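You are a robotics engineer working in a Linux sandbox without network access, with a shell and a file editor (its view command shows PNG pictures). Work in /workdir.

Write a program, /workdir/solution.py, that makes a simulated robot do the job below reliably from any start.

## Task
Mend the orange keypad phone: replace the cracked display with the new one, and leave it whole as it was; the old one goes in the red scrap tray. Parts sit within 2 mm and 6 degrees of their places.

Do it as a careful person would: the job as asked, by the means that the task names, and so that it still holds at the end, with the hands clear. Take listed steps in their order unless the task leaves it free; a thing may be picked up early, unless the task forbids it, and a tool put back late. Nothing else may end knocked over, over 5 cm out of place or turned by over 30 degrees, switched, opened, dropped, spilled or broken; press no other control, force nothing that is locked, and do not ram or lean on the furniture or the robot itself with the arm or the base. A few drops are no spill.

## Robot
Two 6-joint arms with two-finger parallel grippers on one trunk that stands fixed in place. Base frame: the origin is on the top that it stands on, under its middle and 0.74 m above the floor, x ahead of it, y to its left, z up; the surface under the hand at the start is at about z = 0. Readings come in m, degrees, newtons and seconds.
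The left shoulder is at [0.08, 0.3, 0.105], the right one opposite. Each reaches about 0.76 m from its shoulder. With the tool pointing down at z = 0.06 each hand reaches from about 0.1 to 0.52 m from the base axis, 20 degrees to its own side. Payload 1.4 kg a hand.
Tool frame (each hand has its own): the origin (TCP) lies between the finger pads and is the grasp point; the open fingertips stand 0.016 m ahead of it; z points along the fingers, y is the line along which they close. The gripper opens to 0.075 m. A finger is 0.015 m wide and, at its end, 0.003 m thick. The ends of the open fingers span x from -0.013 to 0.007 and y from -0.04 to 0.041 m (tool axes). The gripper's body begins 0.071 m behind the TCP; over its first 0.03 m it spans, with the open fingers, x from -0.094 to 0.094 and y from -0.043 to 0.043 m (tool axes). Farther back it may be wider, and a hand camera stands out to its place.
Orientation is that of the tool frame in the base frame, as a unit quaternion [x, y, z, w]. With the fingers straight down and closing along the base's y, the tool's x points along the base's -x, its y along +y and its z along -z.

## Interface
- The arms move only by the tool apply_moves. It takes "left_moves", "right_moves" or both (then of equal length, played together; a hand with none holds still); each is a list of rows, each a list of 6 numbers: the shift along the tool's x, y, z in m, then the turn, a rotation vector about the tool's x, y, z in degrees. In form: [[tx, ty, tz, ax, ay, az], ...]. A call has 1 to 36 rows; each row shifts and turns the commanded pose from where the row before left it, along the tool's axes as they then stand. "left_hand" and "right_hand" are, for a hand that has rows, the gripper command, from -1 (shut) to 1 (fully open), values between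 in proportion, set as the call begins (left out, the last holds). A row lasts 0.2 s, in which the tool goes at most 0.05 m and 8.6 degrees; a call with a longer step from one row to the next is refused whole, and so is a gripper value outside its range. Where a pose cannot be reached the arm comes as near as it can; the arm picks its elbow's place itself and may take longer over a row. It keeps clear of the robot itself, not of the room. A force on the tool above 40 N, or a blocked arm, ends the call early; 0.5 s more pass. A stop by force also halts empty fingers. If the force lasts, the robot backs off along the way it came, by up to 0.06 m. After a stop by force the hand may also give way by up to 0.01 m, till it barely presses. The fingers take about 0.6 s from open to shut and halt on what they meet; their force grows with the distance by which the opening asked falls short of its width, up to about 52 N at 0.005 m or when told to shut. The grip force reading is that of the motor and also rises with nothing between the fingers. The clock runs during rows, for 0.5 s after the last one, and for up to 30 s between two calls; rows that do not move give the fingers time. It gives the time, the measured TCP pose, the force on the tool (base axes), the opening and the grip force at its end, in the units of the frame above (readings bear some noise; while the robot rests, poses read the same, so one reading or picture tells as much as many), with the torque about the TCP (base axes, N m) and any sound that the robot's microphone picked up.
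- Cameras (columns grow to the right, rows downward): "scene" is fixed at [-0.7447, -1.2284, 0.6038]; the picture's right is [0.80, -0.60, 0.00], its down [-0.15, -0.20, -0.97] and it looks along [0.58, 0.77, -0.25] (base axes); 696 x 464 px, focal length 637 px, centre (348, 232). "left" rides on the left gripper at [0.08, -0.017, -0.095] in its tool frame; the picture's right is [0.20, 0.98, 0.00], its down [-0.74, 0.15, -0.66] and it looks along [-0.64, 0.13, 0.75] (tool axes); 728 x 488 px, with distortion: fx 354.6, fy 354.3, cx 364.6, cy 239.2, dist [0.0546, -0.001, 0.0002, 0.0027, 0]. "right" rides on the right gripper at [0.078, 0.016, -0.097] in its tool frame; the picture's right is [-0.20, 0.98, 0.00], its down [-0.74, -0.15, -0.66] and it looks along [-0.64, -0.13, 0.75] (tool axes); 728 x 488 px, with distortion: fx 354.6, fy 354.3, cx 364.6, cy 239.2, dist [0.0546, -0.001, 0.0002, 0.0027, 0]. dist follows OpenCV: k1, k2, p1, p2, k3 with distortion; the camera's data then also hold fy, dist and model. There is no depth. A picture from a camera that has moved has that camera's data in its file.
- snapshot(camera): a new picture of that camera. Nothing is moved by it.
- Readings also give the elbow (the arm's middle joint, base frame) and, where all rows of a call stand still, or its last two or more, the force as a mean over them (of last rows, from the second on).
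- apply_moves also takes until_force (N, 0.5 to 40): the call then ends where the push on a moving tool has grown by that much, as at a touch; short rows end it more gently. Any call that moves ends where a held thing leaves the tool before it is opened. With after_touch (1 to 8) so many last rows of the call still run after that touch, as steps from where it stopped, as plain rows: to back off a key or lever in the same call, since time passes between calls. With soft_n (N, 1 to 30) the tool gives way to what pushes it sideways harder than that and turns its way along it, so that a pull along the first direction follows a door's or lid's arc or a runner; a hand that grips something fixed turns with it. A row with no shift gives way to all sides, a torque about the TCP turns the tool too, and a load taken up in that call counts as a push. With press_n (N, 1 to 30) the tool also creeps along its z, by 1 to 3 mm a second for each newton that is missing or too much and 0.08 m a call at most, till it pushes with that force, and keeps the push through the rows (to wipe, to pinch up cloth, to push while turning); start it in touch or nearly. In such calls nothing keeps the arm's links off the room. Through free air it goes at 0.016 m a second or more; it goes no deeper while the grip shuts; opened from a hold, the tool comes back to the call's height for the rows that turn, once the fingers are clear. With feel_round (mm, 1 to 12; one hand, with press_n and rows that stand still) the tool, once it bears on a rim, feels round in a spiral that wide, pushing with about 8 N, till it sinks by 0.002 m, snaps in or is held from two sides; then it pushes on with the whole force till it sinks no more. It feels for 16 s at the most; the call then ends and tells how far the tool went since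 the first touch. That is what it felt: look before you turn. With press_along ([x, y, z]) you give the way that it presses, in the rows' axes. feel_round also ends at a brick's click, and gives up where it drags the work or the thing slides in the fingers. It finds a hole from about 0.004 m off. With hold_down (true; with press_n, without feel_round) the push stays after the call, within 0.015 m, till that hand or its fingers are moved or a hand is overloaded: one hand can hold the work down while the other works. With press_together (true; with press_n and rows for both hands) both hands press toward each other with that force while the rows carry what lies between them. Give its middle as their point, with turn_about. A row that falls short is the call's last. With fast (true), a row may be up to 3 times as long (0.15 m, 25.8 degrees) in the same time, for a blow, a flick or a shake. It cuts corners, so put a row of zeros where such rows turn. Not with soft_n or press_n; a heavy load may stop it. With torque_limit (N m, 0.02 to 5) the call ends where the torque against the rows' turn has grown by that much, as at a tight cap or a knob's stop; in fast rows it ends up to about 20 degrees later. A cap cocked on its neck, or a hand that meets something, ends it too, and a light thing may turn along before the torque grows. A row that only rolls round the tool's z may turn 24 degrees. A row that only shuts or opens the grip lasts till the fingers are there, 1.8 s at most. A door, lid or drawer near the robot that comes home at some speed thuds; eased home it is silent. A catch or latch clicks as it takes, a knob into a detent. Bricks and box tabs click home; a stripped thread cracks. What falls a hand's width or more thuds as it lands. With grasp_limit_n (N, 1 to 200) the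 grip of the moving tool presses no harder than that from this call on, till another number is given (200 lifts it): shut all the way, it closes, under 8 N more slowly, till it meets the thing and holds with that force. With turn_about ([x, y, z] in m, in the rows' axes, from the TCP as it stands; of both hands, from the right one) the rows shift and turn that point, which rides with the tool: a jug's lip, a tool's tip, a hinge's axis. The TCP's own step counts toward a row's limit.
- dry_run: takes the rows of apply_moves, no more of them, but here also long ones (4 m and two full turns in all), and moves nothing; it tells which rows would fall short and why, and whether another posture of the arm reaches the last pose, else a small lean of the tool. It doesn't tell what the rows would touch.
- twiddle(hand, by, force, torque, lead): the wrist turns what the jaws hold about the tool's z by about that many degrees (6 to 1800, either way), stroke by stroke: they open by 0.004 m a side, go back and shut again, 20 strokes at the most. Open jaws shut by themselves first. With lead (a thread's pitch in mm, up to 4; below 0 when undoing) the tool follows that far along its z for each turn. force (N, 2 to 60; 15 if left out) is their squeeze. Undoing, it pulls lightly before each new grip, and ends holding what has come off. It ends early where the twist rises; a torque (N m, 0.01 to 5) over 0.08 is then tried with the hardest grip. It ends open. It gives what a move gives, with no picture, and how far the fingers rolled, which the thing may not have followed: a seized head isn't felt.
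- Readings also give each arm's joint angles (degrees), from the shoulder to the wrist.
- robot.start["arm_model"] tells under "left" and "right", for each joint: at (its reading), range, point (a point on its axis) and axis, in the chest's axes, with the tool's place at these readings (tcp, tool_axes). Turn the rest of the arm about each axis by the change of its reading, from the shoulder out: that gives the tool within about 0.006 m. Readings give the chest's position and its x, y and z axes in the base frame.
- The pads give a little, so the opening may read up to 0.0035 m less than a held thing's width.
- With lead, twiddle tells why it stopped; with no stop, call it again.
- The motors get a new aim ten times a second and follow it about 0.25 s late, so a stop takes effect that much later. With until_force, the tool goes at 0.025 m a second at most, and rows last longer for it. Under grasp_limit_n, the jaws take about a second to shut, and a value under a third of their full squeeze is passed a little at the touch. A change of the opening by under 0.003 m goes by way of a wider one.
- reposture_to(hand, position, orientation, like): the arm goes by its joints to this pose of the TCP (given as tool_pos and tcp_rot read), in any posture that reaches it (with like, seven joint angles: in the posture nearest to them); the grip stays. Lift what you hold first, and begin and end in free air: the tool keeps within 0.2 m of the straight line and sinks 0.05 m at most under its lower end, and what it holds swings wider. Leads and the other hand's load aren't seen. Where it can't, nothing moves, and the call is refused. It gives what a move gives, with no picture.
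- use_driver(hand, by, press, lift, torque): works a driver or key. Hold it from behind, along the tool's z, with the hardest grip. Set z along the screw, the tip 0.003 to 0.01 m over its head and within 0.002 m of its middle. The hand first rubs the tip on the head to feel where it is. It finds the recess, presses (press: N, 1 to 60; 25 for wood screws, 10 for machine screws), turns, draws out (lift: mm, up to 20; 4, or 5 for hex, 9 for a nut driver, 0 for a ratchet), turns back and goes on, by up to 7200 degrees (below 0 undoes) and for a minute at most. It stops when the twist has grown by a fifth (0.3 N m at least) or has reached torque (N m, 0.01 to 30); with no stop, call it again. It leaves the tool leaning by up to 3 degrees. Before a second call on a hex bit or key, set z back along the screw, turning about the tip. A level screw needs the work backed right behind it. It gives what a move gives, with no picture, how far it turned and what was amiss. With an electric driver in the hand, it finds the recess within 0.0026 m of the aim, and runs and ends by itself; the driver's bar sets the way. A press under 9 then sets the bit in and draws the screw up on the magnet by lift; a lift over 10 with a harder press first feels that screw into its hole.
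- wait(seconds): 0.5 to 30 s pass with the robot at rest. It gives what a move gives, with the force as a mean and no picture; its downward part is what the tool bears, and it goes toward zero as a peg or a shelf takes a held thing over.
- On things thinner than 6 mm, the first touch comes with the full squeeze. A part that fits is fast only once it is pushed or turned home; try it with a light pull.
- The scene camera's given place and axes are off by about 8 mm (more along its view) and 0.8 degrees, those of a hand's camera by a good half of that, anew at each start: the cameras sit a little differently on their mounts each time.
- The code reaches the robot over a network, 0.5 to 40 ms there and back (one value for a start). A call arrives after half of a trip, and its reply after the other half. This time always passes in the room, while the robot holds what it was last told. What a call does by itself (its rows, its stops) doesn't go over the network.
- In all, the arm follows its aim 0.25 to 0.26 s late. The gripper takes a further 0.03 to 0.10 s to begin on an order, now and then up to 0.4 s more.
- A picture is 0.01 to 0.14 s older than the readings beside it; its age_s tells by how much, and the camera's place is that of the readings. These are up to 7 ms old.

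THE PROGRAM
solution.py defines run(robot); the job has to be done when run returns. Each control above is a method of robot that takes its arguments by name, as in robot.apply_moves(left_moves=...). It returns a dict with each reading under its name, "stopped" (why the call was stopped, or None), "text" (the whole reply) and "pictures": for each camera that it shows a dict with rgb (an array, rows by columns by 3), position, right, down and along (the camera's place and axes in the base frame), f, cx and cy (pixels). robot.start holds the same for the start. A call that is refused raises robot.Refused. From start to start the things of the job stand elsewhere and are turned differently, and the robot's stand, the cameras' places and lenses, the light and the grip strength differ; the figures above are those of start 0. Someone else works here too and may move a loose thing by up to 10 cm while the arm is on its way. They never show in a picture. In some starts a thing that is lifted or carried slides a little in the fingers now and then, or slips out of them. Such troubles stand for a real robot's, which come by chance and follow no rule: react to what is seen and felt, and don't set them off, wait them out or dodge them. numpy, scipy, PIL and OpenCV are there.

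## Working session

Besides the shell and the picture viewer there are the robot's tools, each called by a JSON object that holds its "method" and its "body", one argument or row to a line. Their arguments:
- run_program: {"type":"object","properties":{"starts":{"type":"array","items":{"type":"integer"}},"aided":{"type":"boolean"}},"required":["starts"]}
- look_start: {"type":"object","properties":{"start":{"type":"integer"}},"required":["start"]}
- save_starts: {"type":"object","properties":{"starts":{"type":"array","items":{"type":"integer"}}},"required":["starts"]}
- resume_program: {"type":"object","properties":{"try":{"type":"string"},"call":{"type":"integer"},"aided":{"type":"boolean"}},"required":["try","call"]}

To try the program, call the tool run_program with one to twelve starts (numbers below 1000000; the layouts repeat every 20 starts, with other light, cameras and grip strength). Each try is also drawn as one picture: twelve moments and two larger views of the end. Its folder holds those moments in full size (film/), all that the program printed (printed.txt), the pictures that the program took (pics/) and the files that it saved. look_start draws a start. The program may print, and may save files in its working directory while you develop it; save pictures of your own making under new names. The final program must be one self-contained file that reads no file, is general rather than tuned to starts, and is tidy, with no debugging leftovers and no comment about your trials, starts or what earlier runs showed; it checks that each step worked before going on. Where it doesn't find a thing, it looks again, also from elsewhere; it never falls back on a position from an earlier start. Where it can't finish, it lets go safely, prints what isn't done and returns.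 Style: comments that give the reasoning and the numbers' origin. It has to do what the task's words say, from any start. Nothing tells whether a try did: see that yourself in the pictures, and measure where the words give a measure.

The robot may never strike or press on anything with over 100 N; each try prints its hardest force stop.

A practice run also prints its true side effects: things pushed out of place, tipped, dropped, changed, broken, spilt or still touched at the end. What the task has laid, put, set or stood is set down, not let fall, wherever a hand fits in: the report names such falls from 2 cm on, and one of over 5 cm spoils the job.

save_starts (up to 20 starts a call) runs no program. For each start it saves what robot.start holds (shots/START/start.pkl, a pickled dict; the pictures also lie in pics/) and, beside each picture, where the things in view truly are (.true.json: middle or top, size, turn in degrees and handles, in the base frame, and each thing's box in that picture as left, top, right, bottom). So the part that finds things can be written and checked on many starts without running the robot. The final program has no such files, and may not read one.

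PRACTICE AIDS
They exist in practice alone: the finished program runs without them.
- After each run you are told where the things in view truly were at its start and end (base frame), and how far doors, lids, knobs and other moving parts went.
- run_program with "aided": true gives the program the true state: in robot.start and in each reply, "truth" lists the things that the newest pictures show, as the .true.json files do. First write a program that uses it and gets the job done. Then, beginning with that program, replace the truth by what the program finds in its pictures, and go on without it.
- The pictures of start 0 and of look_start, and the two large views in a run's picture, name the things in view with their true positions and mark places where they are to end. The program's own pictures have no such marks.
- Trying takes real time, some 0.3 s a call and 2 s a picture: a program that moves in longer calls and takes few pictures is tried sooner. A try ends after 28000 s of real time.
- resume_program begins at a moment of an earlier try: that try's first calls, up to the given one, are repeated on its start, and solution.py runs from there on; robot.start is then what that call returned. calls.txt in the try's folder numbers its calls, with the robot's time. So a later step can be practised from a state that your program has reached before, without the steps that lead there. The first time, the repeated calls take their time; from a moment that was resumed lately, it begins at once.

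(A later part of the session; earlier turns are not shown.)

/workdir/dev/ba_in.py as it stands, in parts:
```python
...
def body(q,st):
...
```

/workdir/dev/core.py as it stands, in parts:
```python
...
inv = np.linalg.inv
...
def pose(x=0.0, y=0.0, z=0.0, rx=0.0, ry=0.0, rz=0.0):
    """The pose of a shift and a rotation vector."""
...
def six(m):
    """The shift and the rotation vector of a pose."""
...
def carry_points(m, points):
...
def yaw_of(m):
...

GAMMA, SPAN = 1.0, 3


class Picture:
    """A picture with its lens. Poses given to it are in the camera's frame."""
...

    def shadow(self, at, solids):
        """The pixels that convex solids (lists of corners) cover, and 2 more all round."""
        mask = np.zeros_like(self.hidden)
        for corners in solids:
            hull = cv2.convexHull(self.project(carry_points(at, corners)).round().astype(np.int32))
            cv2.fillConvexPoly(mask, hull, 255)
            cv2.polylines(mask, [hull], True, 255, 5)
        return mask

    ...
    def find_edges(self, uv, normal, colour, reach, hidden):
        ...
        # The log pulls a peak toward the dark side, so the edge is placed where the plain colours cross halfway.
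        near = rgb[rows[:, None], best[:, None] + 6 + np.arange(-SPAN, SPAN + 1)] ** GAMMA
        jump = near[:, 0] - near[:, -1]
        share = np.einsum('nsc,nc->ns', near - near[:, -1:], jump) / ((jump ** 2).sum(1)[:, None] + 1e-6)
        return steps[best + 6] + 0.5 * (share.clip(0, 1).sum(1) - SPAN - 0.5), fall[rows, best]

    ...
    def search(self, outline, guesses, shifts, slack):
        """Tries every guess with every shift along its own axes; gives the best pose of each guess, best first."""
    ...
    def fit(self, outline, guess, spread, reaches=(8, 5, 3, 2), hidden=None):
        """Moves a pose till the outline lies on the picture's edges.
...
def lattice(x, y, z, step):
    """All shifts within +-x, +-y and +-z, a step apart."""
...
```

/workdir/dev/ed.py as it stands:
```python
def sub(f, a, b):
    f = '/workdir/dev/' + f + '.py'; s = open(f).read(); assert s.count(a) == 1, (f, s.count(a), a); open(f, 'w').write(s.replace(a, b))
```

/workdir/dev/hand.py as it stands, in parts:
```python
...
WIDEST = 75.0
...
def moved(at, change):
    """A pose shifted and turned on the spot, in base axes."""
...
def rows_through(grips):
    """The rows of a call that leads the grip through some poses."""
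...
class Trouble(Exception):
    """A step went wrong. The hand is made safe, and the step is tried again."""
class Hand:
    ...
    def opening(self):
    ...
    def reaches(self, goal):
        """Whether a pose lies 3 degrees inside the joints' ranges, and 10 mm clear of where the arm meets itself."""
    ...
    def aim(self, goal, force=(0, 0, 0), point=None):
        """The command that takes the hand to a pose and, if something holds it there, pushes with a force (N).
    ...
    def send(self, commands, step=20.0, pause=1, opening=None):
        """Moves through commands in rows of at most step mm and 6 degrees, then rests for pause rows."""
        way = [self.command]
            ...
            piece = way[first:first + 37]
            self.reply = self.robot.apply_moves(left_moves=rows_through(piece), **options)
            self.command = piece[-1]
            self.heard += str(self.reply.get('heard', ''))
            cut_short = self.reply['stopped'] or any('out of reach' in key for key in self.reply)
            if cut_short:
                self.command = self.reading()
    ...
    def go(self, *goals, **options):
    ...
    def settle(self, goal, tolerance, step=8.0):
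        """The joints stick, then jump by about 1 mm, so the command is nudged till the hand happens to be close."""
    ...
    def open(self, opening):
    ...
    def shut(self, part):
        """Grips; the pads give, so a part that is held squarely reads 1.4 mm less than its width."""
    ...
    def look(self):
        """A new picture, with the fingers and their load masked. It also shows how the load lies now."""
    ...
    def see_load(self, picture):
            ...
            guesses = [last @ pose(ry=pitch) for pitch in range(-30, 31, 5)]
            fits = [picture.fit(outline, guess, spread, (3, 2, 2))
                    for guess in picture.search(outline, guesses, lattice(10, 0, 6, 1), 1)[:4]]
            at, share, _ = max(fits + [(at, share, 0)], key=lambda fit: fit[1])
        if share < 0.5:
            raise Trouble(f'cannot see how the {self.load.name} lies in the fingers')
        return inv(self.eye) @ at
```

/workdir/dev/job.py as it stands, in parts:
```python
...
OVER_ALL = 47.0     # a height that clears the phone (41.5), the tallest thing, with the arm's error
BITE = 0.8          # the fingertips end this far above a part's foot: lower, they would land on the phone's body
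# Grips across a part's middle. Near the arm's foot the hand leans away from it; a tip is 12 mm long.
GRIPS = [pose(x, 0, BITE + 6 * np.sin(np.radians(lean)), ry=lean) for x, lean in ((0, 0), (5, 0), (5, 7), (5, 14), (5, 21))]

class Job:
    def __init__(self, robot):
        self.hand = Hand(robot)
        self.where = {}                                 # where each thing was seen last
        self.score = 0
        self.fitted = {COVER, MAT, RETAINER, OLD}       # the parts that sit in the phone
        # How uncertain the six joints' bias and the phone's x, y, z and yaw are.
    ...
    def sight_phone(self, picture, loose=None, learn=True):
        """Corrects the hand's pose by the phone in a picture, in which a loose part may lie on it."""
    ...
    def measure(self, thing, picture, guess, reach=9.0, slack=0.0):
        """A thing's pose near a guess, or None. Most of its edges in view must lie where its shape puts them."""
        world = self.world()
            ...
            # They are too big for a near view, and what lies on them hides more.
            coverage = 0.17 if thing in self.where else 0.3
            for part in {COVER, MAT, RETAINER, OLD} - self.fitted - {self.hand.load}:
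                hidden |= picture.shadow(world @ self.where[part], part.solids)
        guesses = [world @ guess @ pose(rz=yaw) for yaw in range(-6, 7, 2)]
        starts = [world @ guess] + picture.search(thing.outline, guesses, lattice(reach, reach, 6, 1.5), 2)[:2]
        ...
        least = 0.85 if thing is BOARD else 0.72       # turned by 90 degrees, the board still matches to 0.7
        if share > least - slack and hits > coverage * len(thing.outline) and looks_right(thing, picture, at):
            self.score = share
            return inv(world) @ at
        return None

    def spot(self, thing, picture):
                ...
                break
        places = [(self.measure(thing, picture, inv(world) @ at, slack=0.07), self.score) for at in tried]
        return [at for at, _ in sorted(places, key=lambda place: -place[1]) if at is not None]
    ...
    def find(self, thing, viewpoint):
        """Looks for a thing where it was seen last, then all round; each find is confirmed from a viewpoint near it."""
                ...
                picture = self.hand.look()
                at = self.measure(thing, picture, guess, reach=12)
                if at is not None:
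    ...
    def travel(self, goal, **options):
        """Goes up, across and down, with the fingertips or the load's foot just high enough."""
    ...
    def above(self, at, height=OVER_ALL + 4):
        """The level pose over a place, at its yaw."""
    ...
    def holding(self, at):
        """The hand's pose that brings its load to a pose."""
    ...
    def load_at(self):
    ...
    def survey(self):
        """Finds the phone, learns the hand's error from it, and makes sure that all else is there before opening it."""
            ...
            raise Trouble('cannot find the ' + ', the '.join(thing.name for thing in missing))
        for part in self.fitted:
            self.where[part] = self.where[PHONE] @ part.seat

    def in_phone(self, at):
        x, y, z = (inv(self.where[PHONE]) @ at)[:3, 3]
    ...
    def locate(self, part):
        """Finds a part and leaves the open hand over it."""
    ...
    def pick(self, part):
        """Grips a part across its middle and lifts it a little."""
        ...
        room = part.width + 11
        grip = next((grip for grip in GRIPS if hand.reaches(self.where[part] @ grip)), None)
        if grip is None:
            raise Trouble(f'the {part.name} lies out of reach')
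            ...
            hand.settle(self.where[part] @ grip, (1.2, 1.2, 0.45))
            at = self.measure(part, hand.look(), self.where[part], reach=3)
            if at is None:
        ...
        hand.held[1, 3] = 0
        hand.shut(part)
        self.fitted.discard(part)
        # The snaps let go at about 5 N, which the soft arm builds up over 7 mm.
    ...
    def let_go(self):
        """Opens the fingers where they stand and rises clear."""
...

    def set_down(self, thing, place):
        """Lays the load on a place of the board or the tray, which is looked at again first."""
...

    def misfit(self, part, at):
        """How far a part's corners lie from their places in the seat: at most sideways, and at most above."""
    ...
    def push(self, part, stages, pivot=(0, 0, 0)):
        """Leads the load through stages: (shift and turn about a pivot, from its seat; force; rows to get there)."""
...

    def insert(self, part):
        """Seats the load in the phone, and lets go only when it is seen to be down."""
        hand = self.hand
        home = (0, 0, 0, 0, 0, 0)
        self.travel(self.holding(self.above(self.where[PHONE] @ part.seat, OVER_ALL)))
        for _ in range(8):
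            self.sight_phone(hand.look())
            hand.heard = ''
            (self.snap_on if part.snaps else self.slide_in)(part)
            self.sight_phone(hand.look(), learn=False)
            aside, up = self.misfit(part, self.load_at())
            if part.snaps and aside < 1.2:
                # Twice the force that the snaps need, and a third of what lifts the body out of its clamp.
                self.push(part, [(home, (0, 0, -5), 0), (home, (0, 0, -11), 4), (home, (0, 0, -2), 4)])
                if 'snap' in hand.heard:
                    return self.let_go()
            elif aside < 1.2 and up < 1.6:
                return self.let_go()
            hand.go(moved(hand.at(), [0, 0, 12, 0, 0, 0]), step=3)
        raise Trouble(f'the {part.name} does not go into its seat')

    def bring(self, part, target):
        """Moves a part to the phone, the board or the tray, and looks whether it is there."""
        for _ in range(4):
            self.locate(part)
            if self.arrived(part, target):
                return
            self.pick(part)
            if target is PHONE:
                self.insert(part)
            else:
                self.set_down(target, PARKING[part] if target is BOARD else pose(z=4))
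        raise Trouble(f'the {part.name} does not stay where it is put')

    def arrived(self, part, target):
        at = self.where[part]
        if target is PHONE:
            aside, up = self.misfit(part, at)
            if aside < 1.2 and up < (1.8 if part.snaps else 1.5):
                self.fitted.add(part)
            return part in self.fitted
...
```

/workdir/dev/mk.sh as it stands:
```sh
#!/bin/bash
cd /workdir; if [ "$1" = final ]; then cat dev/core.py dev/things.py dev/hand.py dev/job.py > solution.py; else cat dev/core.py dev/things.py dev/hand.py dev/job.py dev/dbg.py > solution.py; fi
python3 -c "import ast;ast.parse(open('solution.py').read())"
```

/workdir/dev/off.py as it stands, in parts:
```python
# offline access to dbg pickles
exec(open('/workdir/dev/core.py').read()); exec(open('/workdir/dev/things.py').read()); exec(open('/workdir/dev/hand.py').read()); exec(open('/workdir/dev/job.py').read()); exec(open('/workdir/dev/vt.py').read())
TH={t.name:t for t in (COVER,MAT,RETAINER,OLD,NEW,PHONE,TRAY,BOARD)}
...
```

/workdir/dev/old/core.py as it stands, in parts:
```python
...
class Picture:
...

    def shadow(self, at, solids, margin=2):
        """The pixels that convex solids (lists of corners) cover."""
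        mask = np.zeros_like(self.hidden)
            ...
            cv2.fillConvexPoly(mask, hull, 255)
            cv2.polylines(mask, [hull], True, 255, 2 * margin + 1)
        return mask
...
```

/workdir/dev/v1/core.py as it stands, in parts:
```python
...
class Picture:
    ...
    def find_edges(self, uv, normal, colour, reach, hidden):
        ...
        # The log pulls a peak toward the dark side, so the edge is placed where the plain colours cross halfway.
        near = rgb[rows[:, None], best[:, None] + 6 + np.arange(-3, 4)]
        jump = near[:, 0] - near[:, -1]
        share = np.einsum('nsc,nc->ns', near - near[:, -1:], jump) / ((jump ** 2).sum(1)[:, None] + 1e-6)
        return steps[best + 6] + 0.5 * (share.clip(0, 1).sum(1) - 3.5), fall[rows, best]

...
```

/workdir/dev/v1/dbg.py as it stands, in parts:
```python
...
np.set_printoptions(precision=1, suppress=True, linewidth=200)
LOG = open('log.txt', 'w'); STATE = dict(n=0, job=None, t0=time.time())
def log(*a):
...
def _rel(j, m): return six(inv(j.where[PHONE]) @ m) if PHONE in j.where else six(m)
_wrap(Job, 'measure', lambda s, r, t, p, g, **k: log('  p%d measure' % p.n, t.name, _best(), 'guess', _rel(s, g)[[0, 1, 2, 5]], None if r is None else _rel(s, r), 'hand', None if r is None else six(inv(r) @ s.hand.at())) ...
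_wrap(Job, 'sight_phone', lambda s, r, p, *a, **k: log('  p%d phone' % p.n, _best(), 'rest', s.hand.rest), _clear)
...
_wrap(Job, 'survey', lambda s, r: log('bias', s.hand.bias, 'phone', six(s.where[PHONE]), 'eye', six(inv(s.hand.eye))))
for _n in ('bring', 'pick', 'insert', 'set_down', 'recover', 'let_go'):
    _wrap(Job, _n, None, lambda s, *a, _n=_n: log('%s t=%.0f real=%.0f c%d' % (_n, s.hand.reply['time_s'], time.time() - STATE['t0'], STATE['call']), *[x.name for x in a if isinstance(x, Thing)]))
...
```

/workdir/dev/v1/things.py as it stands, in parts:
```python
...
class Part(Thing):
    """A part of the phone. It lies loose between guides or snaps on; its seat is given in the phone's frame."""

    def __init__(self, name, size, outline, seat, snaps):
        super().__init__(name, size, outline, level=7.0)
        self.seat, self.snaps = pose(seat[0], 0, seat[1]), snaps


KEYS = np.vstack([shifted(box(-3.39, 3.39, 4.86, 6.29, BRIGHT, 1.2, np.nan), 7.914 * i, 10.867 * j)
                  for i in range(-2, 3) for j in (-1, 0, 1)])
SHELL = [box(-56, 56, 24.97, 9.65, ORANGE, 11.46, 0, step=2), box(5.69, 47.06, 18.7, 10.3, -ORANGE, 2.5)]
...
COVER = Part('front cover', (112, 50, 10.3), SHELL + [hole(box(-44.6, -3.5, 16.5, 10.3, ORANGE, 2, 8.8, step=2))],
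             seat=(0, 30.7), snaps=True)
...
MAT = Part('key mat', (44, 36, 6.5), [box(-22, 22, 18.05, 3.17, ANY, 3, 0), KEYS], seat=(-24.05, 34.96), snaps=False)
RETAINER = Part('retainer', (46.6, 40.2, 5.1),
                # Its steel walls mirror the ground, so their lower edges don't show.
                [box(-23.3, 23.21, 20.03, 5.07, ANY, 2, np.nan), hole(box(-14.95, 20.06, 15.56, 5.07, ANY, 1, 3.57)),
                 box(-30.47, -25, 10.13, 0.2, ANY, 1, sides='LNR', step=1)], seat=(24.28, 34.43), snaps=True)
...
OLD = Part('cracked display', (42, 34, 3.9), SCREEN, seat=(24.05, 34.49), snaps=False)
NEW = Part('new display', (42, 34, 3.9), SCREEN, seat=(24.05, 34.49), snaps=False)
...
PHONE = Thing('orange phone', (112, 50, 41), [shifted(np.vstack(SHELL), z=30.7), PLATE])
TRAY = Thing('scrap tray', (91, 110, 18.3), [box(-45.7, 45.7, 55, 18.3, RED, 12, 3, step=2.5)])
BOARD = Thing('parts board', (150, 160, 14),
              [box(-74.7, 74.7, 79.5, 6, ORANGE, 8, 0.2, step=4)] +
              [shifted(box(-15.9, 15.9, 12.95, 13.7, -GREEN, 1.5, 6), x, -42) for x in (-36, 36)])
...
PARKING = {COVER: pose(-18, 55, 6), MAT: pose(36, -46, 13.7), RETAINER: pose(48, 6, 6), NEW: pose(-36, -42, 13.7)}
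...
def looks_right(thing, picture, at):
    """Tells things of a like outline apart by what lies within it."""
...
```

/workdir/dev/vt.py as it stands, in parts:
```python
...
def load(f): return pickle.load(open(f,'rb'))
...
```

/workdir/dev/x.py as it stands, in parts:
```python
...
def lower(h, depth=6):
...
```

View /workdir/v/m.jpg

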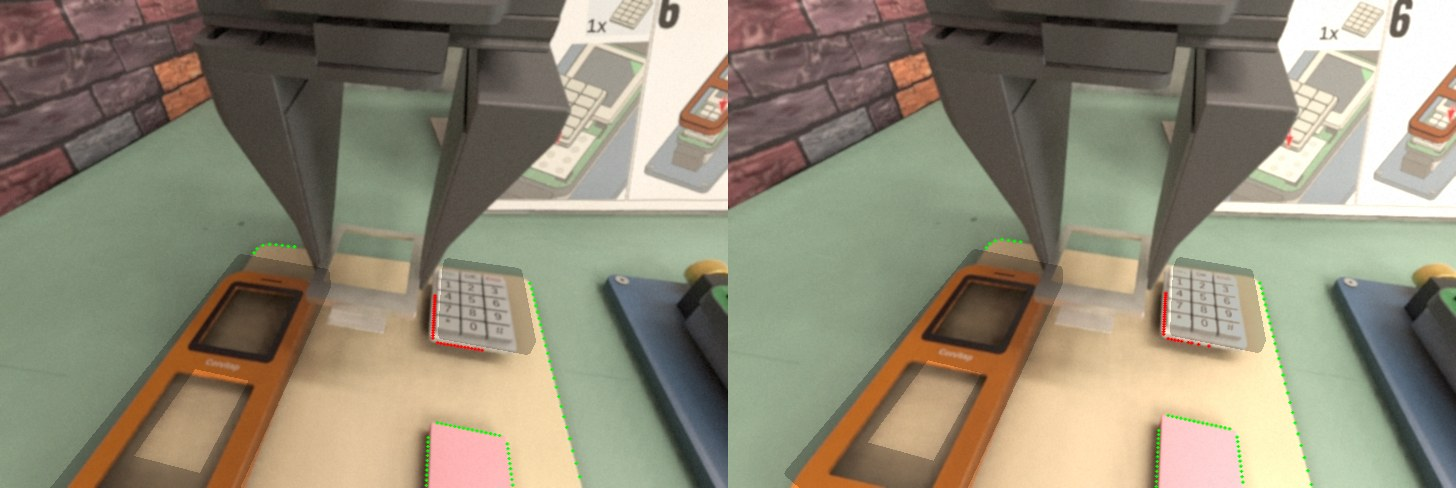

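```bash
cd /workdir; cat > /tmp/e.py <<'E'
exec(open('/workdir/dev/ed.py').read())
# core: constants out, shadow margin
sub('core','''GAMMA, SPAN = 1.0, 3


''','')
sub('core','''np.arange(-SPAN, SPAN + 1)] ** GAMMA''','''np.arange(-3, 4)]''')
sub('core','''.sum(1) - SPAN - 0.5)''','''.sum(1) - 3.5)''')
sub('core','''    def shadow(self, at, solids):
        """The pixels that convex solids (lists of corners) cover, and 2 more all round."""''','''    def shadow(self, at, solids, margin=2):
        """The pixels that convex solids (lists of corners) cover, and a margin all round."""''')
sub('core','''True, 255, 5)''','''True, 255, 2 * margin + 1)''')
# things: bite
sub('things','''    """A part of the phone. It lies loose between guides or snaps on; its seat is given in the phone's frame."""

    def __init__(self, name, size, outline, seat, snaps):
        super().__init__(name, size, outline, level=7.0)
        self.seat, self.snaps = pose(seat[0], 0, seat[1]), snaps
''','''    """A part of the phone. It lies loose between guides or snaps on; its seat is given in the phone's frame."""

    def __init__(self, name, size, outline, seat, snaps):
        super().__init__(name, size, outline, level=7.0)
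        self.seat, self.snaps = pose(seat[0], 0, seat[1]), snaps
        # The fingertips end this far above its foot, so that it reaches its seat before they land on the
        # phone's body. That leaves them 2 mm or more of its wall.
        self.bite = 2.0 if snaps else 1.1
''')
sub('job','''BITE = 0.8          # the fingertips end this far above a part's foot: lower, they would land on the phone's body
''','')
sub('job','''GRIPS = [pose(x, 0, BITE + 6 * np.sin(np.radians(lean)), ry=lean) for x, lean in ((0, 0), (5, 0), (5, 7), (5, 14), (5, 21))]''',
'''GRIPS = [pose(x, 0, 6 * np.sin(np.radians(lean)), ry=lean) for x, lean in ((0, 0), (5, 0), (5, 7), (5, 14), (5, 21))]''')
sub('job','''        grip = next((grip for grip in GRIPS if hand.reaches(self.where[part] @ grip)), None)
''','''        grips = [pose(z=part.bite) @ grip for grip in GRIPS]
        grip = next((grip for grip in grips if hand.reaches(self.where[part] @ grip)), None)
''')
# load tracking
sub('hand','''            fits = [picture.fit(outline, guess, spread, (3, 2, 2))
                    for guess in picture.search(outline, guesses, lattice(10, 0, 6, 1), 1)[:4]]
            at, share, _ = max(fits + [(at, share, 0)], key=lambda fit: fit[1])
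''','''            fits = [picture.fit(outline, guess, spread, (3, 2, 2))
                    for guess in picture.search(outline, guesses, lattice(10, 0, 6, 1), 1)[:4]]
            best = max(fits, key=lambda fit: fit[1])
            # Like edges may lie behind the load, so it counts as having slid only if that fits clearly better.
            if best[1] > share + 0.15:
                at, share, _ = best
''')
sub('hand','''            self.reply = self.robot.apply_moves(left_moves=rows_through(piece), **options)
''','''            try:
                self.reply = self.robot.apply_moves(left_moves=rows_through(piece), **options)
            except self.robot.Refused as refusal:
                raise Trouble(f'a move was refused: {refusal}') from refusal
''')
# measure / spot
sub('job','''        self.score = 0
''','')
sub('job','''        """A thing's pose near a guess, or None. Most of its edges in view must lie where its shape puts them."""''',
'''        """A thing's pose near a guess, or None, and the share of its edges in view that lie where they should."""''')
sub('job','''            coverage = 0.17 if thing in self.where else 0.3
            for part in {COVER, MAT, RETAINER, OLD} - self.fitted - {self.hand.load}:
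                hidden |= picture.shadow(world @ self.where[part], part.solids)
''','''            coverage = 0.13 if thing in self.where else 0.3
            for part in {COVER, MAT, RETAINER, OLD} - self.fitted - {self.hand.load}:
                hidden |= picture.shadow(world @ self.where[part], part.solids, margin=10)
''')
sub('job','''        if share > least - slack and hits > coverage * len(thing.outline) and looks_right(thing, picture, at):
            self.score = share
            return inv(world) @ at
        return None
''','''        found = share > least - slack and hits > coverage * len(thing.outline) and looks_right(thing, picture, at)
        return inv(world) @ at if found else None, share
''')
sub('job','''        places = [(self.measure(thing, picture, inv(world) @ at, slack=0.07), self.score) for at in tried]''',
'''        places = [self.measure(thing, picture, inv(world) @ at, slack=0.07) for at in tried]''')
sub('job','''                at = self.measure(thing, picture, guess, reach=12)''','''                at, _ = self.measure(thing, picture, guess, reach=12)''')
sub('job','''            at = self.measure(part, hand.look(), self.where[part], reach=3)''','''            at, _ = self.measure(part, hand.look(), self.where[part], reach=3)''')
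sub('dbg','''None if r is None else _rel(s, r), 'hand', None if r is None else six(inv(r) @ s.hand.at()))''','''None if r[0] is None else _rel(s, r[0]), 'hand', None if r[0] is None else six(inv(r[0]) @ s.hand.at()))''')
s=open('/workdir/dev/job.py').read()
a=s.index('    def set_down('); b=s.index('    def misfit(')
s=s[:a]+'''    def lower(self, goal, deepest=15):
        """Lowers the load from over a pose of the hand till it lands, and lets go."""
        hand = self.hand
        for depth in range(3, deepest + 1, 3):
            hand.send([hand.aim(moved(goal, [0, 0, -depth, 0, 0, 0]))], step=2)
            # It has landed once the hand stays 2 mm above its command, which is more than friction leaves.
            if hand.at()[2, 3] - (goal[2, 3] - depth) > 2:
                return self.let_go()
        raise Trouble(f'the {hand.load.name} finds no ground')

    def set_down(self, thing):
        """Lays the load on its place of the board or in the tray, which is looked at again first."""
        hand = self.hand
        place = PARKING[hand.load] if thing is BOARD else pose(z=4)

        def spot_on(at, share=1.0):
            return pose(*carry_points(at, share * place[:3, 3]), rz=yaw_of(at if thing is BOARD else self.where[PHONE]))

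        self.find(thing, lambda at: self.holding(self.above(spot_on(at, 0.4), OVER_ALL)))
        goal = self.holding(spot_on(self.where[thing]))
        self.travel(moved(goal, [0, 0, 8, 0, 0, 0]))
        hand.settle(moved(goal, [0, 0, 8, 0, 0, 0]), 1.5)
        self.lower(goal)

'''+s[b:]
a=s.index('    def insert(')
s=s[:a]+'''    def insert(self, part):
        """Seats the load in the phone, and lets go when it is seen to be down and a snap has been heard."""
        hand = self.hand
        home = (0, 0, 0, 0, 0, 0)
        self.travel(self.holding(self.above(self.where[PHONE] @ part.seat, OVER_ALL)))
        self.sight_phone(hand.look())
        for attempt in range(6):
            hand.heard = ''
            (self.snap_on if part.snaps else self.slide_in)(part)
            self.sight_phone(hand.look(), learn=False)
            aside, up = self.misfit(part, self.load_at())
            if part.snaps and aside < 1.2:
                # Twice the force that the snaps need, and a third of what lifts the body out of its clamp.
                self.push(part, [(home, (0, 0, -5), 0), (home, (0, 0, -11), 4), (home, (0, 0, -2), 4)])
            seated = 'snap' in hand.heard if part.snaps else up < 1.6
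            # A part that stays up although it is over its seat is left there, to be gripped anew.
            if aside < 1.2 and (seated or attempt >= 2 and up < 4):
                return self.let_go()
            hand.go(moved(hand.at(), [0, 0, 12, 0, 0, 0]), step=3)
            self.sight_phone(hand.look())
        raise Trouble(f'the {part.name} does not go into its seat')

    def arrived(self, part, target):
        at = self.where[part]
        if target is BOARD:
            return not self.in_phone(at)
        if target is TRAY:
            x, y, z = (inv(self.where[TRAY]) @ at)[:3, 3]
            return abs(x) < TRAY.length / 2 and abs(y) < TRAY.width / 2 and z < 14
        # The camera measures to about 0.5 mm; a part that rests on its guides or snaps stands 2 mm too high.
        aside, up = self.misfit(part, at)
        seated = aside < 1.2 and (up < 1.8 and 'snap' in self.hand.heard if part.snaps else up < 1.5)
        (self.fitted.add if seated else self.fitted.discard)(part)
        return seated

    def bring(self, part, target):
        """Moves a part to the phone, the board or the tray, and looks whether it is there."""
        self.locate(part)
        for _ in range(3):
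            if self.arrived(part, target):
                return
            self.pick(part)
            if target is PHONE:
                self.insert(part)
            else:
                self.set_down(target)
            self.locate(part)
        if not self.arrived(part, target):
            raise Trouble(f'the {part.name} does not stay where it is put')

    def free_hand(self):
        """Lays down what is still held, in its own place if that can be found, and rises."""
        hand = self.hand
        if hand.load:
            try:
                self.set_down(TRAY if hand.load is OLD else BOARD)
            except Trouble as trouble:
                print(trouble)
        if hand.load:
            self.lower(hand.at(), deepest=75)
        elif hand.opening() < WIDEST - 3:
            hand.open(min(hand.opening() + 9, WIDEST))
        self.rise(OVER_ALL + 4)

    def rise(self, height):
        here = self.hand.at()
        self.hand.go(moved(here, [0, 0, max(height - here[2, 3], 0), 0, 0, 0]))


def run(robot):
    job = Job(robot)
    # The leaflet's order, backward and then forward. A step that is already done costs only a look.
    steps = [(COVER, BOARD), (MAT, BOARD), (RETAINER, BOARD), (OLD, TRAY),
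             (NEW, PHONE), (RETAINER, PHONE), (MAT, PHONE), (COVER, PHONE)]
    beneath = {RETAINER: NEW, COVER: MAT}
    for _ in range(8):
        try:
            job.free_hand()
            if not job.ready:
                job.survey()
            while steps:
                job.bring(*steps[0])
                steps.pop(0)
            break
        except Trouble as trouble:
            print(f'{trouble}; trying again')
            part, target = steps[0]
            if target is PHONE and part.snaps:
                # The loose part beneath may have been shifted, and then no snap can take.
                steps[:0] = [(part, BOARD), (beneath[part], PHONE)]
    try:
        job.free_hand()
        job.rise(100)
    except Trouble as trouble:
        print(f'{trouble}; the hand stays where it is')
    if steps:
        print('Not done:', ', '.join(f'{part.name} to the {target.name}' for part, target in steps))
    else:
        print('Done: the phone has its new display, and the cracked one lies in the scrap tray.')
'''
open('/workdir/dev/job.py','w').write(s)
sub('job','''        self.where = {}                                 # where each thing was seen last
''','''        self.ready = False                              # whether all things have been found
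        self.where = {}                                 # where each thing was seen last
''')
sub('job','''        for part in self.fitted:
            self.where[part] = self.where[PHONE] @ part.seat
''','''        for part in self.fitted:
            self.where[part] = self.where[PHONE] @ part.seat
        self.ready = True
''')
sub('job','''        hand.shut(part)
''','''        hand.heard = ''
        hand.shut(part)
''')
sub('dbg',"""'set_down', 'recover', 'let_go')""","""'set_down', 'free_hand', 'let_go')""")
sub('dbg',"""STATE = dict(n=0, job=None,""","""STATE = dict(n=0, call=0, job=None,""")
E
python3 /tmp/e.py; dev/mk.sh
```

```text
(no output)
```

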